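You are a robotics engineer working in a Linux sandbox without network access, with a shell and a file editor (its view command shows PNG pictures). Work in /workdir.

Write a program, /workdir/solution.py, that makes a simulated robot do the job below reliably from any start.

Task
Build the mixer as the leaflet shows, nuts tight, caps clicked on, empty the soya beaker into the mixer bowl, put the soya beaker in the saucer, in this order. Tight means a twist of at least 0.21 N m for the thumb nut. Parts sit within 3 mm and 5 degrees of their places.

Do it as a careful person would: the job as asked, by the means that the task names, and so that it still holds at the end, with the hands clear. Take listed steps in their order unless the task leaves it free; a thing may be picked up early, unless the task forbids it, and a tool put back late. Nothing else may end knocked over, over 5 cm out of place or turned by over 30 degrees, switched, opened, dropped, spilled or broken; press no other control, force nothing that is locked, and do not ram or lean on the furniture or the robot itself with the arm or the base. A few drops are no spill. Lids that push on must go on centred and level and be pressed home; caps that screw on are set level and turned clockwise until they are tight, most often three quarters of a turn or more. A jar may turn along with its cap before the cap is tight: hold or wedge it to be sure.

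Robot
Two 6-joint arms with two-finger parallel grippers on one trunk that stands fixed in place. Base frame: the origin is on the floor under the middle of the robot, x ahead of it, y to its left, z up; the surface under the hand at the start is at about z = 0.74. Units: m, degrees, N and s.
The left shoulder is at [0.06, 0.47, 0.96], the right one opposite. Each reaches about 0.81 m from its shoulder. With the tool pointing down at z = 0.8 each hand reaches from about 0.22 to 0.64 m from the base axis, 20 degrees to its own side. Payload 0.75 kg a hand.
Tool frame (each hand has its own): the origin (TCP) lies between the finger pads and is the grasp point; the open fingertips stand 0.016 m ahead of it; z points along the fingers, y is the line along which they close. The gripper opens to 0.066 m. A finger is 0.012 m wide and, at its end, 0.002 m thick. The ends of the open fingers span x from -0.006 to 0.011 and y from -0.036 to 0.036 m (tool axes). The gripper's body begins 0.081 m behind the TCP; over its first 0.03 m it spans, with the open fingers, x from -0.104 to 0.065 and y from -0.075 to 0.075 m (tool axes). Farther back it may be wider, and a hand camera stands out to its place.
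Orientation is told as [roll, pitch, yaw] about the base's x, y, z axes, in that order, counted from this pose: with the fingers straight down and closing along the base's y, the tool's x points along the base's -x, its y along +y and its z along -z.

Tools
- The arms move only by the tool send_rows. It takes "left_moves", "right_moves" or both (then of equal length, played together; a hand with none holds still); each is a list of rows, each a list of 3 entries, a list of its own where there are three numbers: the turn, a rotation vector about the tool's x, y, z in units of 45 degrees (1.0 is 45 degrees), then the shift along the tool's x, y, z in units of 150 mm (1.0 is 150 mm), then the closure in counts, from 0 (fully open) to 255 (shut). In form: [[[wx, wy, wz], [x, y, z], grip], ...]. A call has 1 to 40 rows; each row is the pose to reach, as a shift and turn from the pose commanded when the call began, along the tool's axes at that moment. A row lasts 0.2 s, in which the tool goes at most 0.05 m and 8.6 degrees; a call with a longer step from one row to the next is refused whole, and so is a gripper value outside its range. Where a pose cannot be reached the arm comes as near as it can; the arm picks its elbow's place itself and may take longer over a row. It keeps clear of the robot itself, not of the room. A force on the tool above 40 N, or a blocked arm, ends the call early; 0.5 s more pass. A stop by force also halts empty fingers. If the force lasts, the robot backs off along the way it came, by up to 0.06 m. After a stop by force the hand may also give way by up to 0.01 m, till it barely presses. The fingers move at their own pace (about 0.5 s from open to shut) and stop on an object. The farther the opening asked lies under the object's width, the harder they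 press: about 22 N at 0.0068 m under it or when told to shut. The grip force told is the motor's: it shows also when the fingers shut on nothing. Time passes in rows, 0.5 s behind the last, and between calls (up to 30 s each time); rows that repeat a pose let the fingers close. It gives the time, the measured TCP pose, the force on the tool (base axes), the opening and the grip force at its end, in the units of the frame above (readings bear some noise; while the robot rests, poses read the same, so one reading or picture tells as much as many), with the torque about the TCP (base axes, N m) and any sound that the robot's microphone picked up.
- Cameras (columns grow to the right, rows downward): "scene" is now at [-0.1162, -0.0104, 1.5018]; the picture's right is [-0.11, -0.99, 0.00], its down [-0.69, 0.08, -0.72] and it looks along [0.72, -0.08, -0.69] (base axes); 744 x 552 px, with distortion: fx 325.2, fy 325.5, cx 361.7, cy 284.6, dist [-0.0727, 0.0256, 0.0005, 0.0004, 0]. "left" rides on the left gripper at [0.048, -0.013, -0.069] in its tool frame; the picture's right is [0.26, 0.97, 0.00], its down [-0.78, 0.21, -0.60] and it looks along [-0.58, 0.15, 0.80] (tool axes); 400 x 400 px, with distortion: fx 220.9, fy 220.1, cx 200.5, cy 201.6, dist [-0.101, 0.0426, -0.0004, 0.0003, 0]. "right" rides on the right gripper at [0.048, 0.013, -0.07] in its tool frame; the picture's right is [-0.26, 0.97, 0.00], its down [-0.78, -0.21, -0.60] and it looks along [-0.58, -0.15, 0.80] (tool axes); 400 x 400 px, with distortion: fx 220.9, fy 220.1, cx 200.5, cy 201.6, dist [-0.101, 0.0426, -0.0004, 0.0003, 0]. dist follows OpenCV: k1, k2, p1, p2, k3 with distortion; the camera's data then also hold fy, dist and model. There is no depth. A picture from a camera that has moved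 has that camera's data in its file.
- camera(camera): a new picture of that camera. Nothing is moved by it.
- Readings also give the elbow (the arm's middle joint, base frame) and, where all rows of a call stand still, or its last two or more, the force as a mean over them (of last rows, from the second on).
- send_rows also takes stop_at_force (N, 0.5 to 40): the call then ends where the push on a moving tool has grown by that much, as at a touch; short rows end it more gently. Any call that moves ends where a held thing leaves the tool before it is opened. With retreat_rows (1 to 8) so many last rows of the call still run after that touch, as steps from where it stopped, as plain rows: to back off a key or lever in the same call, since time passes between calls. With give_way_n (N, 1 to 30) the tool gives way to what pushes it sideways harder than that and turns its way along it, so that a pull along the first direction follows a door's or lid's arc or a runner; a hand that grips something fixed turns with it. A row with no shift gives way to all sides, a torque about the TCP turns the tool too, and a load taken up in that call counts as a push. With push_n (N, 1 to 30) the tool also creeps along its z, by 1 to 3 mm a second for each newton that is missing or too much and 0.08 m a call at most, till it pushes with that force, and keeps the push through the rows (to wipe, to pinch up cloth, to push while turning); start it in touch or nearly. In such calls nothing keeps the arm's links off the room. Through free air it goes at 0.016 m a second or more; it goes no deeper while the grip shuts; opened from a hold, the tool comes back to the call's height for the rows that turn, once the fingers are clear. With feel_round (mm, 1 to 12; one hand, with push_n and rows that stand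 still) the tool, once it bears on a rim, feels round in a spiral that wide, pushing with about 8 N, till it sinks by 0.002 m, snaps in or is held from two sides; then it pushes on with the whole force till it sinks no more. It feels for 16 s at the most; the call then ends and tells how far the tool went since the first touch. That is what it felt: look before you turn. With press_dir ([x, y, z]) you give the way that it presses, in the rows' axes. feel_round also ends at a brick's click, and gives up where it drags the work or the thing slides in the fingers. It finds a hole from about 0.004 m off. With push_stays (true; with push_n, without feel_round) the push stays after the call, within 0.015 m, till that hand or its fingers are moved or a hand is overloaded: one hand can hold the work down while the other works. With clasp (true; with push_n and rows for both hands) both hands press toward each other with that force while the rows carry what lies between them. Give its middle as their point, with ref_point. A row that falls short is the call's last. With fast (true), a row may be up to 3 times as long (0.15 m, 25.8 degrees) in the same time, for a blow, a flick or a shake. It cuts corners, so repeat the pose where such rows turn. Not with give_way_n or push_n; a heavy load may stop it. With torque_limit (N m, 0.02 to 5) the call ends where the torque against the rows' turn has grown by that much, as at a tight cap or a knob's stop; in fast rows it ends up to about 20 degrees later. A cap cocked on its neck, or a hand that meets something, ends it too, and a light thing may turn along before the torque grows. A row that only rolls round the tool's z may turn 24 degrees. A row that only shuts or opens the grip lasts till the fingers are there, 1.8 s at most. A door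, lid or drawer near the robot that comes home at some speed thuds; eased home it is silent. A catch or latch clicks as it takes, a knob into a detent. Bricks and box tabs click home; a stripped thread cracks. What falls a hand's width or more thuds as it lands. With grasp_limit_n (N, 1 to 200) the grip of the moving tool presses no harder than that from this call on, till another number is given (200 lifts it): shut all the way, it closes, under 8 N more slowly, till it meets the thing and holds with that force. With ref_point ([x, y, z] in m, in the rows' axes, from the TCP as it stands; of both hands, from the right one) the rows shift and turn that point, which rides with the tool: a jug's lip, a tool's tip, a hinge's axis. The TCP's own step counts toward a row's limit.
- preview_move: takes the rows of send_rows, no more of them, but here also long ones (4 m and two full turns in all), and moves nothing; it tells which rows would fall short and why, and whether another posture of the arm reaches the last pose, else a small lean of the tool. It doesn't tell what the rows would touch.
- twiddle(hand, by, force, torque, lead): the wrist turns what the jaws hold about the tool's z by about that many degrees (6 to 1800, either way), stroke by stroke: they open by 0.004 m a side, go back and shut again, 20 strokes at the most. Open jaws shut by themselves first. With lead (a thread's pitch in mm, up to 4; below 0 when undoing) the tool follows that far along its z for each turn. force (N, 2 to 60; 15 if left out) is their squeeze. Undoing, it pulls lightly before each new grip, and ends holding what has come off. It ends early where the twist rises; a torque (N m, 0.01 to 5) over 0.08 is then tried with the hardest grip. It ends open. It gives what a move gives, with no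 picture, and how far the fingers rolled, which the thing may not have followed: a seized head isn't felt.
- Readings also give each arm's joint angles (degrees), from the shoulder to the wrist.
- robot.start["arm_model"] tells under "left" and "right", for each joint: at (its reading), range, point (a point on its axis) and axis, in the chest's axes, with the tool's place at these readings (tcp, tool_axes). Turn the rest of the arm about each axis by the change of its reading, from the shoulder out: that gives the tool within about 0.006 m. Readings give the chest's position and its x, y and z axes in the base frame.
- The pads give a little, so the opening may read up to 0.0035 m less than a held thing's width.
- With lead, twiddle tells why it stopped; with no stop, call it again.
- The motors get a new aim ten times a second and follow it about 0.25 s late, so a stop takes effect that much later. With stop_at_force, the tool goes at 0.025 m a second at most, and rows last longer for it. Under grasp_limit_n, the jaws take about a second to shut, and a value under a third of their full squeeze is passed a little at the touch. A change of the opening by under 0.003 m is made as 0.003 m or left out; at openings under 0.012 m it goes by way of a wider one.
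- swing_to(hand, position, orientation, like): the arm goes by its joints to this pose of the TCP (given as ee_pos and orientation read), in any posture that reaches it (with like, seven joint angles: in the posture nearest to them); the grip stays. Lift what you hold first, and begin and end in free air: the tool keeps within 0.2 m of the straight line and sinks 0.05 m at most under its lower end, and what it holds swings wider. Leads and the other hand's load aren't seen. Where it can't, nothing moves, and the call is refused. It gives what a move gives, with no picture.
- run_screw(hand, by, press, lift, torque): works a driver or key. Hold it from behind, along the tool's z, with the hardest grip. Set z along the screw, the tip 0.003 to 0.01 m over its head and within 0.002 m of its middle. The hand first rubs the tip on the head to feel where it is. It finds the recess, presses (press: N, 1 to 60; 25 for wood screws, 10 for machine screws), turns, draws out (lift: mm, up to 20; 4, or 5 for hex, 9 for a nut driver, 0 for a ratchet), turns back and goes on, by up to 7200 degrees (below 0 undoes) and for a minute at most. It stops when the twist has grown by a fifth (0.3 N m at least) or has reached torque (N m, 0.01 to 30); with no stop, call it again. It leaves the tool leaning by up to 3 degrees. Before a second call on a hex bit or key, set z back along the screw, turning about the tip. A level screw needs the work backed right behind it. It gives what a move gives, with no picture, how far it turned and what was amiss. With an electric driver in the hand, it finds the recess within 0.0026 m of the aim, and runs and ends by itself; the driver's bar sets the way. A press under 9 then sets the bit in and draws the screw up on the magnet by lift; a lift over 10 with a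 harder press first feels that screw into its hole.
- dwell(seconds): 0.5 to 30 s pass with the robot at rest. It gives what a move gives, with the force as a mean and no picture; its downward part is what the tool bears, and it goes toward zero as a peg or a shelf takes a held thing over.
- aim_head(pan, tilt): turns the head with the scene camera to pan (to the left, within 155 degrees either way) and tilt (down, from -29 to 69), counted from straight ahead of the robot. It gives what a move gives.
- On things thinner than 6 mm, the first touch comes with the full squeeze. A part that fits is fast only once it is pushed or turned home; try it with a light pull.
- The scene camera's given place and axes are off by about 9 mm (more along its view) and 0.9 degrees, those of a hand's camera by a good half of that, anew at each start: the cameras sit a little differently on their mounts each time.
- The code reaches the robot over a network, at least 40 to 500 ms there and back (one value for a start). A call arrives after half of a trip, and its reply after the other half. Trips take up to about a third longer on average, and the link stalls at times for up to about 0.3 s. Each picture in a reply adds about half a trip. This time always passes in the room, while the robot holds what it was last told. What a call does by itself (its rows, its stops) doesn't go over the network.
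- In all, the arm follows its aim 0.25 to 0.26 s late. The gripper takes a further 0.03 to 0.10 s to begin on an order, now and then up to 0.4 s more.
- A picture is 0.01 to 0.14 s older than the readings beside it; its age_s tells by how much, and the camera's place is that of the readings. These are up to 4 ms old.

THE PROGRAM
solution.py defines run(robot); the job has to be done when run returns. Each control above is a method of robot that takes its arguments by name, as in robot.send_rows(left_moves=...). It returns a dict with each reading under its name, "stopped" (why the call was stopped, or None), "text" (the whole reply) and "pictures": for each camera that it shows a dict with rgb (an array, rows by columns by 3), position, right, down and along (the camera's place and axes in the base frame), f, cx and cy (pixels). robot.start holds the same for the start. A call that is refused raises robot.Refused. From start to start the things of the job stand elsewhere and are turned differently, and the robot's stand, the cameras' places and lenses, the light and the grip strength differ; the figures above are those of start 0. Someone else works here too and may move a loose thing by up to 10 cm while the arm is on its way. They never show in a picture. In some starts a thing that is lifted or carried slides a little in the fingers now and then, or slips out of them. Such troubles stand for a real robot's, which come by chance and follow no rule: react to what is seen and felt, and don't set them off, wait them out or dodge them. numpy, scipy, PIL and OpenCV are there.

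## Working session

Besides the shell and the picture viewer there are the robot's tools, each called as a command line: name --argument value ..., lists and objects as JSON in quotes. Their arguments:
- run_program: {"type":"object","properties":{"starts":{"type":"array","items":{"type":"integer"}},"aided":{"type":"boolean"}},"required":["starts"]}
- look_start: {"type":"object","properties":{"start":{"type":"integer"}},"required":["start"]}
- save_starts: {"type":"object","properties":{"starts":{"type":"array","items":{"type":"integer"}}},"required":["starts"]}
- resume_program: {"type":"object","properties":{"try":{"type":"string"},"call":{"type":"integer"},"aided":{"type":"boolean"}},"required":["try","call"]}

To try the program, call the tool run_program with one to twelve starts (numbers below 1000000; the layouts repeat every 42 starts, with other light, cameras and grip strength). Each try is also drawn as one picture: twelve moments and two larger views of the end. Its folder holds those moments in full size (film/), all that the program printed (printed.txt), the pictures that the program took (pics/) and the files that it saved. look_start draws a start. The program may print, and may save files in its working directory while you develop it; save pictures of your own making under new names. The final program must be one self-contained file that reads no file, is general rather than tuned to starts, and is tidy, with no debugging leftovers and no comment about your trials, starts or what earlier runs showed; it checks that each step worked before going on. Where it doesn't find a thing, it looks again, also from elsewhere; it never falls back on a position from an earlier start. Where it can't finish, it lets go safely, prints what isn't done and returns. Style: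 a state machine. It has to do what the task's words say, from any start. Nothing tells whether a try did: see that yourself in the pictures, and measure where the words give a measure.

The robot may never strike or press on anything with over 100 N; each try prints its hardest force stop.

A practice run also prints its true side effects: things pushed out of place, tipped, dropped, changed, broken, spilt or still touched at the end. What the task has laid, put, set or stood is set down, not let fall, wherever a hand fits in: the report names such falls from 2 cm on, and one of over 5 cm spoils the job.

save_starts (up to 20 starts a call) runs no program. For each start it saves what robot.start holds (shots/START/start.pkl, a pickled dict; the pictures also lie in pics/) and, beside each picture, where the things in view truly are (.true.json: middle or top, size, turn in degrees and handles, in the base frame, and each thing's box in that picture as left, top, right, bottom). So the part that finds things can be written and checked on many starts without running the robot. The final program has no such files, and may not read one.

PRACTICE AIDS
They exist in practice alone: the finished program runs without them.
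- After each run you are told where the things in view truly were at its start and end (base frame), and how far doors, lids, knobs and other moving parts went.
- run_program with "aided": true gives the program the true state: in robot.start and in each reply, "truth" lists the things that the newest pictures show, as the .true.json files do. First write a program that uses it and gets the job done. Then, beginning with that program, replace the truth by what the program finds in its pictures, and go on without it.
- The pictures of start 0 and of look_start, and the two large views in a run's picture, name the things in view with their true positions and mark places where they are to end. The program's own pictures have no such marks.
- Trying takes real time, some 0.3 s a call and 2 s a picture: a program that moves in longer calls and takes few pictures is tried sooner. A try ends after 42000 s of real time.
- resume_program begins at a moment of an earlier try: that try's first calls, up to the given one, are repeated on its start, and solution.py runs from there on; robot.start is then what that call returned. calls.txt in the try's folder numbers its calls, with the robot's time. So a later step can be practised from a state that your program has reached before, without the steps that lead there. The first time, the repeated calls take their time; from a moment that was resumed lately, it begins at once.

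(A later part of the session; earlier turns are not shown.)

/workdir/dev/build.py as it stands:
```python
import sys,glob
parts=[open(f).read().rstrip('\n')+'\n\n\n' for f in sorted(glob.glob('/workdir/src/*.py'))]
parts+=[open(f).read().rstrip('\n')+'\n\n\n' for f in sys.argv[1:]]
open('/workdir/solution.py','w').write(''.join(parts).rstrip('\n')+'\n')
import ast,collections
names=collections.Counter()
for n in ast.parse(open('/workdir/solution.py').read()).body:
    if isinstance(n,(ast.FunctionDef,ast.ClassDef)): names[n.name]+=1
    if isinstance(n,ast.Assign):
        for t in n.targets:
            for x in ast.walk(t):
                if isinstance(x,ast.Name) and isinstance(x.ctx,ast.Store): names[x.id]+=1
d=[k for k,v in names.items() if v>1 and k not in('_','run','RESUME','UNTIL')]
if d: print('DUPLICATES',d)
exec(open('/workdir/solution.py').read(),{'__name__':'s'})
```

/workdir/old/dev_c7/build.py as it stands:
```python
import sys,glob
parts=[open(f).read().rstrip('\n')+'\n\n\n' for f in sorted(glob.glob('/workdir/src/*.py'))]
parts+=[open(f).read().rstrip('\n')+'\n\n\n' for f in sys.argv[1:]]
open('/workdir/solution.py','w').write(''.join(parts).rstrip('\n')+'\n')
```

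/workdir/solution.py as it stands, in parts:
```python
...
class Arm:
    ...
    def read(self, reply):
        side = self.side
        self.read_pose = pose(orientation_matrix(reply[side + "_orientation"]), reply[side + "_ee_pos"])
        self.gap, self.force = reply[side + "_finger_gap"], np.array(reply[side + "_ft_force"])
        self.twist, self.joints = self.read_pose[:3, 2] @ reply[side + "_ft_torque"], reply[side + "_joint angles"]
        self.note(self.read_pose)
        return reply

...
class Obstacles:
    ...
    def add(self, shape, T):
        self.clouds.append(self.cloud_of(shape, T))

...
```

run_program --starts '[200,204,205,206,207,208]' --aided true

```text
start 200: the program ran to its end; ended at 3321 s after 1512 calls; force stops 0; side effects: none; picture: runs/087_start200/film.png
truly, at the start (base frame, m): mixer stand middle [0.628, -0.065, 0.808], turned -24.0 degrees; mixer bowl middle [0.668, 0.239, 0.776], turned -2.0 degrees; mixer paddle middle [0.652, -0.318, 0.807], turned 2.0 degrees; mixer bridge middle [0.421, -0.015, 0.745], turned -91.0 degrees; long sleeve middle [0.463, -0.346, 0.795], turned -95.0 degrees; long sleeve middle [0.459, -0.406, 0.795], turned -95.0 degrees; shaft bush middle [0.399, -0.352, 0.758], turned -135.0 degrees; mixer crank middle [0.733, -0.445, 0.757], turned 44.0 degrees; thumb nut middle [0.44, -0.576, 0.747], turned -95.0 degrees; thumb nut middle [0.577, -0.224, 0.747], turned -14.0 degrees; shaft cap middle [0.394, -0.24, 0.748], turned 159.0 degrees; crank cap middle [0.456, -0.234, 0.751], turned 31.0 degrees; soya beaker middle [0.514, 0.155, 0.783], turned 127.0 degrees; saucer top [0.485, 0.312, 0.744], turned -85.0 degrees; peg board middle [0.43, -0.419, 0.753], turned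 -95.0 degrees
truly, at the end (base frame, m): mixer stand middle [0.489, -0.166, 0.808], turned 131.0 degrees; mixer bowl middle [0.49, -0.165, 0.79], turned 9.0 degrees; mixer paddle middle [0.489, -0.165, 0.825], turned -48.0 degrees; mixer bridge middle [0.489, -0.165, 0.854], turned -49.0 degrees; long sleeve middle [0.406, -0.072, 0.801], turned -86.0 degrees; long sleeve middle [0.571, -0.259, 0.801], turned -72.0 degrees; shaft bush middle [0.488, -0.165, 0.859], turned -126.0 degrees; mixer crank middle [0.465, -0.139, 0.885], turned 131.0 degrees; thumb nut middle [0.572, -0.259, 0.866], turned -23.0 degrees; thumb nut middle [0.406, -0.072, 0.866], turned -120.0 degrees; shaft cap middle [0.487, -0.165, 0.89], turned 162.0 degrees; crank cap middle [0.441, -0.112, 0.898], turned -71.0 degrees; soya beaker middle [0.486, 0.316, 0.787], turned 142.0 degrees; saucer top [0.485, 0.312, 0.744], turned -85.0 degrees; peg board middle [0.428, -0.419, 0.753], turned -94.0 degrees; saucer middle [0.485, 0.312, 0.746], turned -85.0 degrees
The job is done.

start 204: the program ran to its end; ended at 2469 s after 1133 calls; force stops 0; side effects: none; picture: runs/087_start204/film.png
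truly, at the start (base frame, m): mixer stand middle [0.459, -0.085, 0.808], turned 179.0 degrees; mixer bowl middle [0.548, 0.221, 0.776], turned 17.0 degrees; mixer paddle middle [0.509, -0.284, 0.807], turned 149.0 degrees; mixer bridge middle [0.25, -0.018, 0.745], turned -97.0 degrees; long sleeve middle [0.301, -0.278, 0.795], turned -95.0 degrees; long sleeve middle [0.295, -0.337, 0.795], turned -95.0 degrees; shaft bush middle [0.377, -0.221, 0.75], turned -56.0 degrees; mixer crank middle [0.59, -0.432, 0.757], turned -71.0 degrees; thumb nut middle [0.328, -0.522, 0.747], turned 153.0 degrees; thumb nut middle [0.37, -0.324, 0.747], turned -21.0 degrees; shaft cap middle [0.363, -0.278, 0.748], turned 56.0 degrees; crank cap middle [0.284, -0.127, 0.751], turned 79.0 degrees; soya beaker middle [0.348, 0.176, 0.783], turned -116.0 degrees; saucer top [0.359, 0.318, 0.744], turned -71.0 degrees; peg board middle [0.266, -0.35, 0.753], turned -95.0 degrees; saucer middle [0.359, 0.318, 0.746], turned -71.0 degrees
truly, at the end (base frame, m): mixer stand middle [0.389, -0.102, 0.808], turned 143.0 degrees; mixer bowl middle [0.389, -0.1, 0.79], turned 3.0 degrees; mixer paddle middle [0.389, -0.101, 0.825], turned 140.0 degrees; mixer bridge middle [0.389, -0.102, 0.854], turned -37.0 degrees; long sleeve middle [0.29, -0.027, 0.801], turned -74.0 degrees; long sleeve middle [0.489, -0.177, 0.801], turned -90.0 degrees; shaft bush middle [0.389, -0.101, 0.859], turned -58.0 degrees; mixer crank middle [0.415, -0.122, 0.885], turned -40.0 degrees; thumb nut middle [0.489, -0.177, 0.866], turned 122.0 degrees; thumb nut middle [0.289, -0.027, 0.866], turned 23.0 degrees; shaft cap middle [0.389, -0.1, 0.889], turned 76.0 degrees; crank cap middle [0.442,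 -0.145, 0.898], turned -89.0 degrees; soya beaker middle [0.362, 0.316, 0.787], turned -99.0 degrees; saucer top [0.359, 0.318, 0.744], turned -71.0 degrees; peg board middle [0.265, -0.35, 0.753], turned -95.0 degrees; saucer middle [0.359, 0.318, 0.746], turned -71.0 degrees
The job is done.

start 205: the program ran to its end; ended at 1848 s after 878 calls; force stops 0; side effects: none; picture: runs/087_start205/film.png
truly, at the start (base frame, m): mixer stand middle [0.526, -0.081, 0.808], turned -81.0 degrees; mixer bowl middle [0.531, 0.253, 0.776], turned 42.0 degrees; mixer paddle middle [0.636, -0.359, 0.807], turned -126.0 degrees; mixer bridge middle [0.296, -0.114, 0.745], turned -98.0 degrees; long sleeve middle [0.352, -0.336, 0.795], turned -87.0 degrees; long sleeve middle [0.355, -0.396, 0.795], turned -87.0 degrees; shaft bush middle [0.503, -0.384, 0.75], turned 79.0 degrees; mixer crank middle [0.667, -0.508, 0.757], turned 74.0 degrees; thumb nut middle [0.379, -0.19, 0.747], turned 151.0 degrees; thumb nut middle [0.428, -0.33, 0.747], turned 113.0 degrees; shaft cap middle [0.5, -0.503, 0.748], turned -112.0 degrees; crank cap middle [0.377, -0.265, 0.751], turned 173.0 degrees; soya beaker middle [0.3, 0.145, 0.783], turned -58.0 degrees; saucer top [0.312, 0.248, 0.744], turned -91.0 degrees; saucer middle [0.312, 0.248, 0.746], turned -91.0 degrees; peg board middle [0.328, -0.413, 0.753], turned -87.0 degrees
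truly, at the end (base frame, m): mixer stand middle [0.413, -0.134, 0.808], turned -51.0 degrees; mixer bowl middle [0.411, -0.135, 0.79], turned -70.0 degrees; mixer paddle middle [0.411, -0.135, 0.825], turned -48.0 degrees; mixer bridge middle [0.412, -0.134, 0.854], turned -51.0 degrees; long sleeve middle [0.491, -0.232, 0.801], turned -76.0 degrees; long sleeve middle [0.334, -0.037, 0.801], turned -56.0 degrees; mixer crank middle [0.387, -0.11, 0.885], turned 133.0 degrees; thumb nut middle [0.491, -0.232, 0.866], turned 109.0 degrees; thumb nut middle [0.335, -0.036, 0.866], turned 128.0 degrees; shaft cap middle [0.411, -0.135, 0.889], turned -71.0 degrees; crank cap middle [0.362, -0.084, 0.898], turned -46.0 degrees; soya beaker middle [0.314, 0.247, 0.787], turned -45.0 degrees; saucer top [0.312, 0.248, 0.744], turned -91.0 degrees; peg board middle [0.327, -0.413, 0.753], turned -86.0 degrees; saucer middle [0.312, 0.248, 0.746], turned -91.0 degrees
The job is done.

start 206: the program ran to its end; ended at 2693 s after 1298 calls; force stops 0; side effects: none; picture: runs/087_start206/film.png
truly, at the start (base frame, m): mixer stand middle [0.542, -0.011, 0.808], turned -106.0 degrees; mixer bowl middle [0.597, 0.315, 0.776], turned 109.0 degrees; mixer paddle middle [0.593, -0.292, 0.807], turned 142.0 degrees; mixer bridge middle [0.33, -0.014, 0.745], turned -90.0 degrees; long sleeve middle [0.343, -0.305, 0.795], turned -86.0 degrees; long sleeve middle [0.347, -0.365, 0.795], turned -86.0 degrees; shaft bush middle [0.598, -0.457, 0.75], turned 68.0 degrees; mixer crank middle [0.449, -0.334, 0.757], turned 89.0 degrees; thumb nut middle [0.28, -0.164, 0.747], turned -68.0 degrees; thumb nut middle [0.471, -0.224, 0.747], turned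 -109.0 degrees; shaft cap middle [0.286, -0.358, 0.756], turned -50.0 degrees; crank cap middle [0.484, -0.492, 0.751], turned 148.0 degrees; soya beaker middle [0.435, 0.204, 0.783], turned -89.0 degrees; saucer top [0.4, 0.351, 0.744], turned 155.0 degrees; saucer middle [0.4, 0.351, 0.746], turned 155.0 degrees
truly, at the end (base frame, m): mixer stand middle [0.402, -0.126, 0.808], turned -41.0 degrees; mixer bowl middle [0.403, -0.126, 0.79], turned 1.0 degrees; mixer paddle middle [0.402, -0.127, 0.825], turned 140.0 degrees; mixer bridge middle [0.402, -0.126, 0.854], turned -41.0 degrees; long sleeve middle [0.496, -0.209, 0.801], turned -95.0 degrees; long sleeve middle [0.308, -0.044, 0.801], turned -49.0 degrees; mixer crank middle [0.376, -0.105, 0.885], turned 139.0 degrees; thumb nut middle [0.496, -0.209, 0.866], turned 31.0 degrees; thumb nut middle [0.308, -0.044, 0.866], turned -104.0 degrees; shaft cap middle [0.401, -0.127, 0.89], turned -28.0 degrees; crank cap middle [0.348, -0.082, 0.898], turned -42.0 degrees; soya beaker middle [0.399, 0.352, 0.787], turned -75.0 degrees; saucer top [0.401, 0.351, 0.744], turned 155.0 degrees; peg board middle [0.319, -0.383, 0.753], turned -86.0 degrees; saucer middle [0.401, 0.351, 0.746], turned 155.0 degrees
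The job is done.

start 207: the program ran to its end; ended at 2253 s after 1098 calls; force stops 0; side effects: none; picture: runs/087_start207/film.png
truly, at the start (base frame, m): mixer stand middle [0.55, -0.052, 0.808], turned -88.0 degrees; mixer bowl middle [0.515, 0.334, 0.776], turned -9.0 degrees; mixer paddle middle [0.559, -0.305, 0.807], turned -99.0 degrees; mixer bridge middle [0.316, -0.086, 0.745], turned 105.0 degrees; long sleeve middle [0.413, -0.333, 0.795], turned -94.0 degrees; long sleeve middle [0.409, -0.393, 0.795], turned -94.0 degrees; shaft bush middle [0.497, -0.456, 0.75], turned -176.0 degrees; mixer crank middle [0.732, -0.424, 0.757], turned 2.0 degrees; thumb nut middle [0.478, -0.552, 0.747], turned -146.0 degrees; thumb nut middle [0.441, -0.245, 0.747], turned 99.0 degrees; shaft cap middle [0.559, -0.438, 0.748], turned 25.0 degrees; crank cap middle [0.329, -0.593, 0.751], turned 150.0 degrees; soya beaker middle [0.293, 0.101, 0.783], turned -90.0 degrees; saucer top [0.335, 0.252, 0.744], turned -83.0 degrees; saucer middle [0.335, 0.252, 0.746], turned -83.0 degrees
truly, at the end (base frame, m): mixer stand middle [0.41, -0.124, 0.808], turned -50.0 degrees; mixer bowl middle [0.41, -0.122, 0.79], turned -139.0 degrees; mixer paddle middle [0.41, -0.123, 0.825], turned -47.0 degrees; mixer bridge middle [0.41, -0.124, 0.854], turned 130.0 degrees; long sleeve middle [0.49, -0.22, 0.801], turned -85.0 degrees; long sleeve middle [0.329, -0.028, 0.801], turned -56.0 degrees; mixer crank middle [0.386, -0.098, 0.885], turned 134.0 degrees; thumb nut middle [0.329, -0.028, 0.866], turned -144.0 degrees; thumb nut middle [0.49, -0.22, 0.866], turned 82.0 degrees; shaft cap middle [0.41, -0.122, 0.889], turned 68.0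 degrees; crank cap middle [0.36, -0.073, 0.898], turned -32.0 degrees; soya beaker middle [0.337, 0.252, 0.787], turned -70.0 degrees; saucer top [0.335, 0.252, 0.744], turned -83.0 degrees; peg board middle [0.378, -0.407, 0.753], turned -94.0 degrees; saucer middle [0.335, 0.252, 0.746], turned -83.0 degrees
The job is done.

start 208: the program ran to its end; ended at 2304 s after 1032 calls; force stops 0; side effects: none; picture: runs/087_start208/film.png
truly, at the start (base frame, m): mixer stand middle [0.551, -0.054, 0.808], turned -96.0 degrees; mixer bowl middle [0.604, 0.271, 0.776], turned -173.0 degrees; mixer paddle middle [0.565, -0.458, 0.807], turned 93.0 degrees; mixer bridge middle [0.381, -0.004, 0.745], turned -90.0 degrees; long sleeve middle [0.388, -0.335, 0.795], turned -90.0 degrees; long sleeve middle [0.388, -0.395, 0.795], turned -90.0 degrees; shaft bush middle [0.284, -0.247, 0.75], turned -90.0 degrees; mixer crank middle [0.509, -0.257, 0.757], turned -158.0 degrees; thumb nut middle [0.288, -0.583, 0.747], turned 17.0 degrees; thumb nut middle [0.32, -0.349, 0.755], turned 173.0 degrees; shaft cap middle [0.534, -0.599, 0.748], turned 70.0 degrees; crank cap middle [0.449, -0.505, 0.751], turned 104.0 degrees; soya beaker middle [0.303, -0.02, 0.783], turned 79.0 degrees; saucer top [0.365, 0.266, 0.744], turned -147.0 degrees; saucer middle [0.365, 0.266, 0.746], turned -147.0 degrees; peg board middle [0.36, -0.41, 0.753], turned -90.0 degrees
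truly, at the end (base frame, m): mixer stand middle [0.404, -0.111, 0.808], turned -43.0 degrees; mixer bowl middle [0.403, -0.112, 0.79], turned 137.0 degrees; mixer paddle middle [0.403, -0.112, 0.825], turned 139.0 degrees; mixer bridge middle [0.404, -0.112, 0.854], turned -43.0 degrees; long sleeve middle [0.496, -0.196, 0.801], turned -66.0 degrees; long sleeve middle [0.312, -0.027, 0.801], turned -50.0 degrees; shaft bush middle [0.404, -0.111, 0.859], turned -73.0 degrees; mixer crank middle [0.43, -0.133, 0.885], turned -39.0 degrees; thumb nut middle [0.312, -0.027, 0.866], turned 95.0 degrees; thumb nut middle [0.496, -0.196, 0.866], turned 179.0 degrees; shaft cap middle [0.404, -0.111, 0.889], turned 135.0 degrees; crank cap middle [0.458, -0.155, 0.898], turned 132.0 degrees; soya beaker middle [0.366, 0.264, 0.787], turned 108.0 degrees; saucer top [0.365, 0.266, 0.744], turned -147.0 degrees; peg board middle [0.36, -0.41, 0.753], turned -90.0 degrees; saucer middle [0.365, 0.266, 0.746], turned -147.0 degrees
The job is done.
```

```bash
cd /workdir; grep "SETBACK\|setbacks\|!!\|Error" runs/087_start*/dev.log | cut -c15-190; cat src/z_job.py
```

```text
200/dev.log:  116 SETBACK the shaft cap is not where it was seen walk_stand/stage_any/examine
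200/dev.log:  287    !! row 4 (left hand): the arm was blocked; the commanded pose is now the measured 
200/dev.log:  294    !! row 4 (left hand): the arm was blocked; the commanded pose is now the measured 
200/dev.log:  353    !! row 4 (left hand): the arm was blocked; the commanded pose is now the measured 
200/dev.log:  531    !! row 4 (left hand): the arm was blocked; the commanded pose is now the measured 
200/dev.log: 1512 stand [ 495.5 -168.1  -48.9] t 3321 setbacks 1 mem 291
204/dev.log:   98 SETBACK the bush is not where it was seen walk_stand/cramped/examine
204/dev.log: 1133 stand [ 392.1 -100.5  -36.3] t 2469 setbacks 1 mem 361
205/dev.log:  878 stand [ 409.7 -135.1  128.7] t 1848 setbacks 0 mem 330
206/dev.log:  121    !! row 4 (left hand): the held thing left the tool; the commanded pose is now the 
206/dev.log:  221    !! row 6 (right hand): the held thing left the tool; the commanded pose is now the
206/dev.log:  221 SETBACK the crank slipped out of the fingers walk_stand/stage_any/stage/set_down/travel/check
206/dev.log:  304    !! row 8 (right hand): the held thing left the tool; the commanded pose is now the
206/dev.log:  304 SETBACK the nut slipped out of the fingers walk_stand/stage_some/stage_any/stage/pick_up/check
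206/dev.log:  398 SETBACK the bowl is not home check_seat
206/dev.log: 1298 stand [ 407.6 -122.6  138.7] t 2693 setbacks 3 mem 350
207/dev.log:  249 SETBACK the paddle is not home check_seat
207/dev.log:  549 SETBACK the bush is not home check_seat
207/dev.log: 1098 stand [ 410.8 -124.4  130.4] t 2253 setbacks 2 mem 311
208/dev.log:  221 SETBACK the bowl is not home check_seat
208/dev.log:  752 SETBACK the crank is not where it was seen fetch/pick_up/take_hold/reach_for/confirm
208/dev.log: 1032 stand [ 414.7 -116.3  136.6] t 2304 setbacks 2 mem 321
# ---------------------------------------------------------------------------
# The job, as a state machine
# ---------------------------------------------------------------------------

# The leaflet's steps: the part, its parent, and in mm its x and z on that and its Seat's three heights.
LEAFLET = [
    ("bowl", "stand", 0, 14, 6, 6, 1.5),
    ("paddle", "bowl", 0, 4, 16, 16, 1.5),
    ("sleeve", "stand", POST_X, 14, 123, 123, 1.5),
    ("sleeve", "stand", -POST_X, 14, 123, 123, 1.5),
    ("bridge", "stand", 0, 109, 28, 44, 1.5),
    ("bush", "bridge", 0, 0, 42, 42, 1.5),
    ("nut", "stand", POST_X, 119, 18, 18, 9),
    ("nut", "stand", -POST_X, 119, 18, 18, 9),
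    ("crank", "paddle", 0, 111, 22, 22, 3.5),
    ("crank cap", "crank", CRANK_PIN_X, 12, 22, 22, 9),
    ("shaft cap", "paddle", 0, 122, 11, 11, 7),
]
SURVEY = {"left": [(0.34, 0.28), (0.58, 0.28), (0.52, 0.04), (0.34, 0.06)],
          "right": [(0.34, -0.52), (0.6, -0.5), (0.62, -0.27), (0.58, -0.05), (0.34, -0.04), (0.36, -0.27)]}
MOST_SETBACKS = 14
MOST_SEARCHES = 4
CHECKS = 3


class Step:
    """One part to fit, and how far that has got."""

    def __init__(self, world, name, parent, x, z, *heights):
        self.name, self.presses = name, 0
        self.seat = Seat(world[parent], pose(p=(x * MM, 0, z * MM)), *np.array(heights) * MM)
        self.undo()

    @property
    def miss(self):
        return (self.thing.local - self.seat.local)[:3, 3]

    def undo(self):
        self.thing, self.checks, self.seated, self.done = None, 0, False, False

    def confirm(self, shift, tilt):
        """The part sits in its seat, with so many millimetres and degrees of play."""
        self.thing.home = self.seat.local[:3, 3]
        self.seated, self.done = True, self.seat.proud < 5 * MM
        lift = self.seat.proud if self.done else np.inf
        self.thing.play = np.array([shift * MM, shift * MM, lift, tilt * DEG, tilt * DEG, np.inf])

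    def guide_by(self, other, drop):
        """From now on the part is kept in line by that of another step, so far above it."""
        self.thing.attach(other.thing)
        self.seat = self.seat._replace(parent=other.thing, local=pose(p=-UP * drop))
        self.confirm(0.4, 0.2)


class Job:
    """Each state is a method that returns the next one."""

    def __init__(self, robot):
        self.robot, self.world = robot, World()
        self.hands = self.left, self.right = [Hand(robot, self.world, side) for side in ("left", "right")]
        self.left.other, self.right.other = self.right, self.left
        self.stand, self.beaker, self.saucer = (self.world[name] for name in ("stand", "beaker", "saucer"))
        self.steps = [Step(self.world, *entry) for entry in LEAFLET]
        self.building_place, self.plan, self.doubts = None, None, []
        self.gathered = self.stand_placed = self.room_made = False
        self.poured = self.emptied = self.beaker_placed = self.inspected = False
        self.setbacks, self.searches, self.stagings, self.pourings = Counter(), Counter(), Counter(), Counter()
        self.surveys = 0

    def run(self):
        state = self.wake
        while state:
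            try:
                state = state()
            except (Setback, ValueError, self.robot.Refused) as setback:
                print("Setback:", setback)
                self.setbacks[self.left_to_do()[:1]] += 1
                state = self.recover if self.setbacks[self.left_to_do()[:1]] < MOST_SETBACKS else self.give_up

    # What is known

    @property
    def step(self):
        return next((step for step in self.steps if not step.done), None)

    @property
    def lost(self):
        return [thing for thing in self.world.things if thing.loose and (not thing.known or thing.missed > 1)
                and self.searches[thing] < MOST_SEARCHES]

    def left_to_do(self):
        return tuple(["fit the " + step.name for step in self.steps if not step.done] +
                     ["empty the beaker"] * (not self.emptied) + ["put the beaker in the saucer"] * (not self.beaker_placed))

    def nearest_hand(self, point):
        return self.left if point[1] > 0.04 else self.right

    def over_mixer(self, thing):
        return plate_distances(place_of(self.stand.pose), thing.middle[None, :2])[0] == 0

    def destination(self, thing):
        """Where a thing is to go once the stand is at the building place."""
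        step = next((step for step in self.steps if step.name == thing.name and not step.thing), None)
        if thing is self.stand:
            return self.building_place
        if thing is self.beaker:
            return raised(self.saucer.pose, SAUCER_FLOOR)
        return self.destination(step.seat.parent) @ step.seat.local if step else thing.pose

    def targets(self, step):
        """The poses that will do for a step's part. The crank is to lie along the bridge."""
        seated = step.seat.parent.pose @ step.seat.local
        if step.name != "crank":
            return KINDS[step.name].alike(seated)
        return [T for T in KINDS["paddle"].alike(seated) if abs(T[:3, 0] @ self.stand.pose[:3, 0]) > 0.7]

    # States

    def wake(self):
        for hand in self.hands:
            hand.wake()
        return self.survey

    def choose(self):
        step = self.step
        if self.lost:
            return self.seek
        if not all(thing.known for thing in self.world.things if thing.name not in ("board", "leaflet")):
            return self.give_up
        if not self.gathered:
            return self.gather
        if not self.stand_placed:
            return self.walk_stand
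        if not self.room_made:
            return self.make_room
        if step and step.checks:
            return self.check_seat
        if step:
            return self.fetch if not step.seated else self.tighten_nut if step.name == "nut" else self.press_cap
        if not self.emptied:
            return self.check_beaker if self.poured else self.empty_beaker
        return self.place_beaker if not self.beaker_placed else self.inspect if not self.inspected else self.finish

    def survey(self):
        """Looks over the whole table, from other places each time, and finds what isn't known."""
        views, shift = [], rot_z(2.4 * self.surveys)[:, 0] * 0.05 * bool(self.surveys)
        self.surveys += 1
        for hand in sorted(self.hands, key=lambda hand: hand.parked):
            for xy in SURVEY[hand.side]:
                with contextlib.suppress(NoViewpoint):
                    views.append(hand.peer(np.r_[xy, TABLE_Z] + shift, 0.36, unit(6 * shift - UP), high=True))
        for thing in self.lost:
            if thing.name == "bowl" and self.surveys == 1:
                measure_table(self.world, views)
            self.searches[thing] = 0 if find(thing, views, most=4 + 4 * self.surveys) else self.searches[thing] + 1
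        return self.choose

    def seek(self):
        """Looks for a lost thing round about where it was; after that, everywhere."""
        thing = self.lost[0]
        if self.searches[thing] == (0 if self.over_mixer(thing) else 2) and self.found_on_mixer(thing):
            return self.choose
        if self.searches[thing]:
            return self.survey
        self.searches[thing], thing.known, views = 1, False, []
        point = np.r_[thing.middle[:2], TABLE_Z]
        for offset in ((0, 0, 0), (-0.05, 0.06, 0), (-0.05, -0.06, 0)):
            with contextlib.suppress(NoViewpoint):
                views.append(self.nearest_hand(point).peer(point + offset, 0.32, high=True))
        if views and find(thing, views, 0.65):
            self.searches[thing] = 0
        return self.choose

    def gather(self):
        """Drags in the parts that lie where neither hand can take them."""
        self.world.blocked = []
        for thing in self.world.standing():
            if thing.kind.pinches and remoteness(self.hands, thing.middle) > 0.02:
                self.examine(thing)
                if not plan_carry(self.hands, thing, thing.pose, [thing.pose], LIFT, rough=True):
                    if self.drag_in(thing):
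                        return self.choose
                    if thing.middle[0] > 0.5 and self.stagings[self.stand] < 8:
                        self.world.blocked.append(thing)
        self.gathered = True
        return self.choose

    def walk_stand(self):
        """Clears the stand's way and swings it on by one pull, till it stands well for the work."""
        self.building_place = self.stand.pose
        self.world.reserved = [(MIXER, self.building_place)]
        self.stagings[self.stand] += 1
        tried = set()
        for _, swings, in_the_way in plan_walks(self.hands, self.stand):
            if not swings or self.stagings[self.stand] > 30:
                self.stand_placed, self.world.blocked = not self.world.blocked, []
                self.gathered = not self.stand_placed
                return self.choose
            attempt = *swings[0][:3], *in_the_way
            pulling = attempt not in tried and plan_pull(self.hands, self.stand, swings[0], *in_the_way)
            tried.add(attempt)
            if pulling:
                break
        else:
            raise Setback("the stand can't be drawn nearer")
        self.building_place = pose_at(swings[-1].places[-1])
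        self.world.reserved = [(MIXER, self.building_place)]
        cramped = [] if in_the_way or self.world.blocked else [thing for thing in self.cramped() if self.stagings[thing] < 3]
        self.world.reserved += [(self.stand.shape, pose_at(place)) for swing in swings for place in swing.places[::2]]
        if in_the_way:
            self.stage_any(in_the_way)
        elif not self.stage_some(cramped):
            hand, grasp = pulling
            self.gathered = not self.world.blocked
            pull(hand, self.stand, swings[0], grasp)
            hand.look(self.stand)
            hand.peer(self.stand.middle, 0.3, wanted=[self.stand])
        return self.choose

    def make_room(self):
        """Moves away the parts that the finished mixer would put out of reach."""
        self.room_made = not self.stage_some([thing for thing in self.cramped() if self.stagings[thing] < 5])
        return self.choose

    def fetch(self):
        """Picks up the next part, or first moves it to where that is easier."""
        step, plans = self.step, []
        things = [step.thing] if step.thing else [thing for thing in self.world.all(step.name) if thing.loose]
        thing = min(things, key=lambda thing: (self.stagings[thing], norm(thing.middle - self.right.shoulder)))
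        self.examine(thing)
        targets, rise = self.targets(step), step.seat.rise + 0.02
        plan = plan_carry(self.hands, thing, thing.pose, targets, rise)
        if thing.loose and (not plan or plan.cost > 6 and self.stagings[thing] < 2):
            staging = plan_staging(self.hands, thing, self.right, targets, rise)
            if staging and (not plan or staging.cost + 2.5 < plan.cost):
                self.stage(thing, staging)
                return self.choose
        if not plan:
            if not thing.loose:
                raise NoWay("the %s can't be taken off the mixer" % thing.name)
            if not self.drag_in(thing):
                self.clear_round(thing)
            return self.choose
        self.plan, step.checks = plan, CHECKS * (not thing.loose)
        (pick_up if thing.loose else take_hold)(thing, plan)
        step.undo()
        return self.fit

    def fit(self):
        """Brings the held part down to its seat and lets it go there."""
        step, hand = self.step, self.plan.hand
        fitting = Fitting(hand, step.seat, self.plan)
        self.left.clicked = self.right.clicked = False
        if not fitting.engaged:
            fitting.approach()
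            if not fitting.find_way_in():
                raise Setback("the %s does not find its way in" % step.name)
        fitting.work_down()
        if norm(fitting.place[:2]) > 10 * MM:
            raise Setback("the %s went down beside its seat" % step.name)
        if step.name == "crank":
            fitting.turn_along(self.stand)
        step.thing, step.checks = hand.held, CHECKS
        fitting.let_go()
        return self.check_seat

    def check_seat(self):
        """Makes sure by eye that the part sits where it belongs."""
        step = self.step
        step.checks -= 1
        if not self.shows(step.thing, 25 * (CHECKS - 1 - step.checks)):
            if not step.checks:
                step.thing.lose()
                step.undo()
            raise Setback("the %s does not show in its place" % step.name)
        step.checks = 0
        if not -8 * MM < step.miss[2] < step.seat.proud + 1.5 * MM or norm(step.miss[:2]) > 4 * MM:
            raise Setback("the %s is not home" % step.name)
        step.confirm(2 if step.name == "bowl" else 1.2, 10 if step.name == "crank" else 1.2)
        if step.name == "bush":
            next(other for other in self.steps if other.name == "paddle").guide_by(step, 91 * MM)
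        return self.choose

    def tighten_nut(self):
        step = self.step
        step.seated = step.done = Tightening(self.right, step.thing, step.seat).run()
        if not step.done:
            raise Setback("the nut did not get tight")
        return self.choose

    def press_cap(self):
        step = self.step
        step.checks = CHECKS
        shows = press(self.right, step.thing)
        step.checks = 0
        step.presses += 1
        self.world["crank"].loosen(variances([0, 0, 1], [4, 4, 0]))
        step.done = any(hand.clicked for hand in self.hands) or step.presses > 2 and bool(shows) and step.miss[2] < MM
        if not step.done:
            step.seated = step.presses % 3 > 0
            raise Setback("the %s did not click" % step.name)
        return self.choose

    def empty_beaker(self):
        """Pours with the hand that has tried least often, if need be after a handover by way of the table."""
        beaker, options = self.beaker, []
        for hand in (self.right, self.left):
            targets, extra = pouring_starts(hand, beaker, self.stand)
            if targets:
                plan = plan_carry([hand], beaker, beaker.pose, targets, 0.0, extra)
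                options.append(((self.pourings[hand], plan.cost if plan else HOPELESS), hand, plan, targets, extra))
        if not options:
            raise NoWay("neither hand can pour into the bowl")
        _, hand, plan, targets, extra = min(options, key=first)
        if not plan:
            staging = plan_staging(self.hands, beaker, hand, targets, 0.0, extra)
            self.pourings[hand] += not staging or self.stagings[beaker] > 4
            self.stage(beaker, staging)
            return self.choose
        origin, support = beaker.pose, self.saucer if self.beaker_placed else None
        tool_axes = (origin @ plan.grasp.held)[:3, :3]
        pick_up(beaker, plan)
        self.pourings[hand] += 1
        self.beaker_placed = False
        pour(hand, self.stand)
        self.poured = True
        set_down(hand, origin, tool_axes, support)
        beaker.failed.append(tool_axes)  # beans that are wedged come out when it is tipped another way
        return self.check_beaker

    def check_beaker(self):
        """Looks into the beaker from above."""
        beaker = self.beaker
        view = self.nearest_hand(beaker.middle).peer(apply(beaker.pose, UP * LIP[2]), 0.17, wanted=[beaker])
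        if beaker.missed:
            raise Setback("the beaker is not where it was set down")
        self.poured = self.emptied = not shows_beans(view, beaker)
        if not self.emptied:
            raise Setback("there are still beans in the beaker")
        return self.choose

    def place_beaker(self):
        """Stands the beaker in the middle of the saucer."""
        beaker, saucer, hand = self.beaker, self.saucer, self.left
        targets = beaker.kind.alike(raised(saucer.pose, SAUCER_FLOOR))
        plan = plan_carry([hand], beaker, beaker.pose, targets, LIFT)
        if not plan:
            self.stage(beaker, plan_staging(self.hands, beaker, hand, targets, LIFT))
            return self.choose
        pick_up(beaker, plan)
        set_down(hand, plan.target, (plan.target @ plan.grasp.held)[:3, :3], saucer)
        hand.peer(beaker.middle, 0.2, wanted=[beaker, saucer])
        if beaker.missed or saucer.missed or norm((beaker.pose - saucer.pose)[:2, 3]) > 0.01:
            raise Setback("the beaker does not stand in the saucer")
        self.beaker_placed = True
        return self.check_beaker

    def inspect(self):
        """A last look at the whole mixer."""
        self.inspected = True
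        for step in self.steps:
            if step.name != "bush" and not self.shows(step.thing) or norm(step.miss) > 3 * MM:
                self.doubts.append("the %s may not sit as it should" % step.name)
        return self.choose

    def recover(self):
        """Gets the hands free and empty again."""
        for hand in self.hands:
            if not hand.parked:
                hand.relax()
                if hand.held:
                    self.unload(hand)
                else:
                    hand.set_grip(max(hand.gap, 0.02), 2)
                    hand.withdraw()
        return self.choose

    def give_up(self):
        for hand in self.hands:
            with contextlib.suppress(Setback, self.robot.Refused):
                if hand.held:
                    self.unload(hand)
        return self.finish()

    def finish(self):
        for hand in self.hands:
            with contextlib.suppress(Setback, self.robot.Refused):
                hand.park()
        print("Not done: " + ", ".join(self.left_to_do()) if self.left_to_do() else "The job is done.")
        for doubt in self.doubts:
            print("In doubt:", doubt)

    # Actions that several states share

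    def examine(self, thing):
        """Looks from close by at a thing that may have toppled, from above and toward one of its ends;
        once more if its ends turn out to be elsewhere."""
        plain = not thing.kind.topples or not thing.loose or thing.name == "sleeve" and thing.pose[2, 2] > 0.9
        for _ in range(2):
            if plain or thing.examined:
                break
            hand = self.nearest_hand(thing.middle)
            outward = unit((thing.middle - hand.shoulder) * [1, 1, 0])
            axis = thing.pose[:3, 2] * np.sign(thing.pose[:3, 2] @ outward) if abs(thing.pose[2, 2]) < 0.5 else outward
            thing.known = False
            views = [hand.peer(thing.middle, 0.135 + thing.shape.radius, sight) for sight in (-UP, unit(axis - UP))]
            if not make_out(thing, views):
                raise Setback("the %s is not where it was seen" % thing.name)

    def shows(self, thing, side=0):
        """Looks at a part on the mixer from up to three sides. True as soon as it shows."""
        hand = self.nearest_hand(thing.middle)
        outward = unit((thing.middle - hand.shoulder) * [1, 1, 0])
        for turn in (side, side + 50, side - 50):
            with contextlib.suppress(NoViewpoint):
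                hand.peer(thing.middle, 0.14 + thing.shape.radius, unit(rot_z(turn * DEG) @ outward - 0.8 * UP))
                if hand.look(thing.parent, thing) or hand.seen[thing]:
                    return True
        return False

    def found_on_mixer(self, thing):
        """Looks whether a lost part that was being fitted has stayed on the mixer."""
        step, thing.known = self.step, False
        if step and step.name == thing.name and not step.thing and self.stand_placed:
            point = apply(step.seat.parent.pose @ step.seat.local, thing.shape.centre)
            outward = unit((point - self.right.shoulder) * [1, 1, 0])
            with contextlib.suppress(NoViewpoint):
                views = [self.right.peer(point, 0.15 + thing.shape.radius, unit(rot_z(turn) @ outward - 1.2 * UP))
                         for turn in (-40 * DEG, 40 * DEG)]
                if find_caught(thing, step.seat, views):
                    self.searches[thing], step.thing, step.checks = 0, thing, CHECKS
        return thing.known

    def cramped(self):
        """The parts that could not be taken once the mixer stands at the building place."""
        for thing in self.world.standing():
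            near = plate_distances(place_of(self.building_place), thing.middle[None, :2])[0] < 0.16 + thing.shape.radius
            if near and thing.kind.pinches and thing.name not in ("bowl", "paddle"):
                self.examine(thing)
                plan = plan_carry(self.hands, thing, thing.pose, [thing.pose], LIFT, rough=True, foresee=True)
                if not plan or plan.opening - plan.grasp.pinch.width < 7 * MM:
                    yield thing

    def stage_some(self, things):
        """Like stage_any, but tells whether it worked."""
        with contextlib.suppress(NoWay):
            return bool(things) and not self.stage_any(things)

    def stage(self, thing, plan):
        self.stagings[thing] += 1
        if not plan or self.stagings[thing] > 8:
            raise NoWay("there is no handier place for the %s" % thing.name)
        pick_up(thing, plan)
        set_down(plan.hand, plan.target, (plan.target @ plan.grasp.held)[:3, :3])

    def stage_any(self, things):
        """Moves the first of the things that can be taken to a handier place."""
        for thing in things:
            self.examine(thing)
            finisher = self.left if thing.name in ("bowl", "beaker") else self.right
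            targets = thing.kind.alike(self.destination(thing))
            plan = plan_staging(self.hands, thing, finisher, targets, LIFT)
            if plan and plan.hand is not finisher and plan.cost > HOPELESS - 5 and not self.stand_placed:
                self.world.reserved = []  # the other hand will take it on before the stand comes
                plan = plan_staging(self.hands, thing, finisher, targets, LIFT)
            thing.stubborn += 1 if plan else 3
            if plan:
                self.stage(thing, plan)
            if plan or self.drag_in(thing):
                return
        raise NoWay("the %s can't be moved" % things[0].name)

    def drag_in(self, thing):
        """Drags a remote thing to where it is easier to take, if that can be done."""
        plan = thing.loose and not thing.kind.vessel and self.stagings[thing] < 8 and plan_drag(self.hands, thing)
        if plan:
            self.stagings[thing] += 1
            drag(thing, plan)
        return bool(plan)

    def clear_round(self, thing):
        """Moves a neighbour away from a thing that the fingers can't get at."""
        back = inv(thing.pose)
        gaps = {other: thing.shape.distance(apply(back @ other.pose, other.shape.cloud), 0.15)
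                for other in self.world.standing(thing) if other.loose and other.kind.pinches}
        near = sorted((other for other in gaps if gaps[other] < 0.15), key=lambda other: gaps[other] + 0.03 * self.stagings[other])
        if not near:
            raise NoWay("the %s can't be taken" % thing.name)
        self.world.reserved.append((ELBOW_ROOM, pose_at(np.r_[thing.middle[:2], 0])))
        self.stage_any(near)

    def unload(self, hand):
        """Lifts what a hand holds clear of the mixer and sets it on the table."""
        thing = hand.held
        hand.lift(max(TABLE_Z + 0.16 - thing.pose[2, 3], 0.01) if self.over_mixer(thing) else 0.02)
        hand.check()
        hand.look(thing)
        put_aside(hand)
        thing.examined = False


def run(robot):
    Job(robot).run()
```

View /workdir/runs/087_start200/film.png

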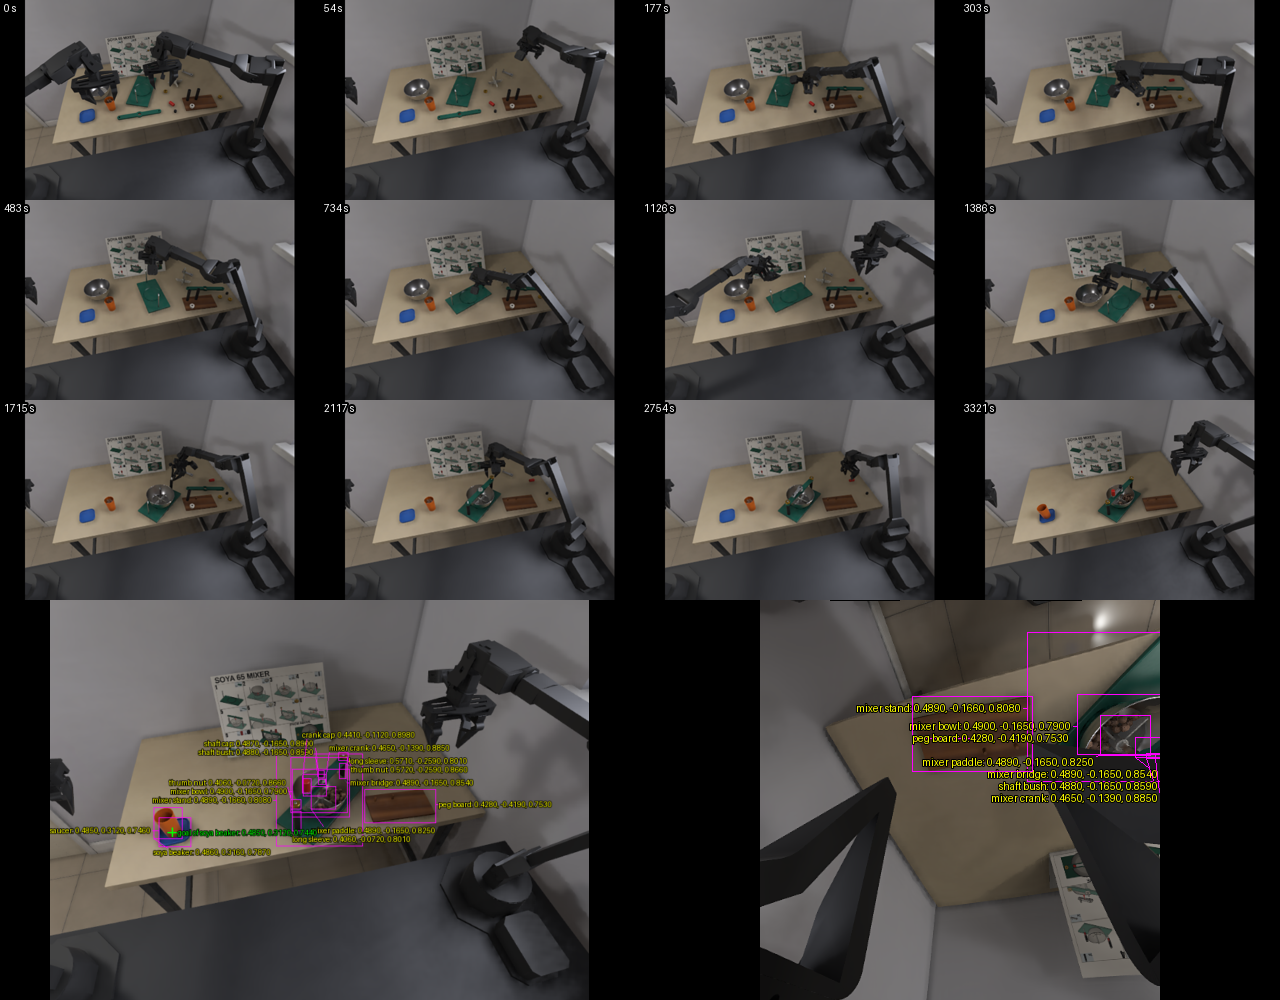

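```bash
cd /workdir && cp -r src /tmp/src_087 && cp -r src bak_src_087 && python dev/build.py && awk 'length>120{print FILENAME":"FNR": "$0}' src/*.py; python -m pyflakes solution.py 2>&1 | head; python - <<'E'
import ast,re,collections
s=open('/workdir/solution.py').read(); t=ast.parse(s)
defs=set()
for n in ast.walk(t):
    if isinstance(n,(ast.FunctionDef,ast.ClassDef)): defs.add(n.name)
    if isinstance(n,ast.Name) and isinstance(n.ctx,ast.Store): defs.add(n.id)
    if isinstance(n,ast.Attribute) and isinstance(n.ctx,ast.Store): defs.add(n.attr)
    if isinstance(n,ast.alias): defs.add(n.asname or n.name)
loads=set()
for n in ast.walk(t):
    if isinstance(n,ast.Name) and isinstance(n.ctx,ast.Load): loads.add(n.id)
    if isinstance(n,ast.Attribute) and isinstance(n.ctx,ast.Load): loads.add(n.attr)
print('never read',sorted(defs-loads))
for f in ast.walk(t):
    if isinstance(f,ast.FunctionDef):
        L={n.id for n in ast.walk(f) if isinstance(n,ast.Name) and isinstance(n.ctx,ast.Load)}
        S={n.id for n in ast.walk(f) if isinstance(n,ast.Name) and isinstance(n.ctx,ast.Store)}|{a.arg for a in f.args.args+f.args.kwonlyargs}
        u=S-L-{'_','self'}
        if u: print(f.name,u)
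        if f.end_lineno-f.lineno>38: print('long',f.name,f.end_lineno-f.lineno)
E
```

```text
src/d_parts.py:166:     "beaker": Kind(beaker_shape(), "orange", 0, pinches((0, 0, 70), 54.5, 4, leans=ANY_LEAN + (-61, 61, -68, 68)), vessel=True),
src/d_parts.py:169:                    [pinch for y in (-15, 15) for pinch in pinches((0, y, 5), HUB_WALL, 13, ACROSS, ANY_LEAN[:5], True)]),
src/g_sight.py:149:             sunk = TABLE_Z - (apply(self.pose, self.shape.corners)[:, 2].min() if self.kind.topples else self.pose[2, 3])
src/h_x_find.py:159:         guesses += [pose(rot_x(roll * DEG), np.array([0, -0.1 * roll, 25]) * MM) for roll in (-45, -30, -15, 15, 30, 45)]
src/i_hand.py:152:             poses = np.array([pose(rot_z(turn * s) @ rot_exp(rest * s) @ A[:3, :3], (A + (B - A) * s)[:3, 3]) for s in shares])
src/i_hand.py:173:                 ways = self.level_ways(*map(self.tool_at, (up[-1], down[-1]))) if level else self.joint_ways(up[-1], down[-1])
src/j_carry.py:14:     corners = np.array([(-108, 80, -76), (-108, -80, -76), (72, 80, -76), (72, -80, -76), (72, 0, -60), (9, 0, 16)]) * MM
src/j_carry.py:74:             cost += 4 * soft(side, 4.5 * MM, MM) + 0.3 * (soft(exits[key], 6 * MM, 0) + soft(opening - way.pinch.width, 0.02, 0))
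src/j_carry.py:114:         for cost, T in free_spots(thing, R, room_map, finisher.shoulder, 60 if not thing.kind.period and R[2, 2] > 0.99 else 8):
src/j_carry.py:149:         return remoteness(hands, point) + 0.6 * max(0, 0.1 - plate_distances(place_of(world["stand"].pose), point[None, :2])[0])
src/j_carry.py:162:                 options += [(cost - 20 * opening, hand, T, shift, opening) for opening in ([0] if hooked else [0.06, 0.042])]
src/j_carry.py:164:         ways = [(nudged(T, shift * share), raised(nudged(thing.pose, shift * share), 4 * MM)) for share in (0.3, 0.6, 1)]
src/j_carry.py:165:         if (hand.clearance(around if hooked else everything, T, opening) > MM and hand.solve(backed(T, 0.04)) is not None and
src/k_seat.py:58:         return pose(rot_between(R[:, 2], seated[:3, 2]) @ R, apply(seated, UP * height) + self.offset) @ inv(self.thing.local)
src/k_seat.py:82:             if hand.solve(aside) is not None and hand.clearance(hand.world.obstacles(), aside) > 8 * MM and hand.route(aside):
src/l_walk.py:64:     excess = [(reach - 0.515) / 0.03, (reach - 0.54) / 0.008, (0.31 - posts[..., 0]) / 0.02, (across[..., None] - 0.68) / 0.04]
src/l_walk.py:89:     bother = np.array([{"bridge": 3, "bowl": 4}.get(thing.name, 1.5) if thing.kind.pinches else 1e3 for thing in things])
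src/l_walk.py:181:         stand.reset(stand.estimator, pose_at(place), A @ variances([5, 5, 0.2], [0.05, 0.05, 1.5 + 5 * abs(turned)]) @ A.T)
src/z_job.py:93:                      ["empty the beaker"] * (not self.emptied) + ["put the beaker in the saucer"] * (not self.beaker_placed))
src/z_job.py:208:         cramped = [] if in_the_way or self.world.blocked else [thing for thing in self.cramped() if self.stagings[thing] < 3]
src/z_job.py:486:         near = sorted((other for other in gaps if gaps[other] < 0.15), key=lambda other: gaps[other] + 0.03 * self.stagings[other])
python3.13: No module named pyflakes
never read ['_', '__getitem__', 'plans']
long plan_walks 42
long pull 39
fetch {'plans'}
```

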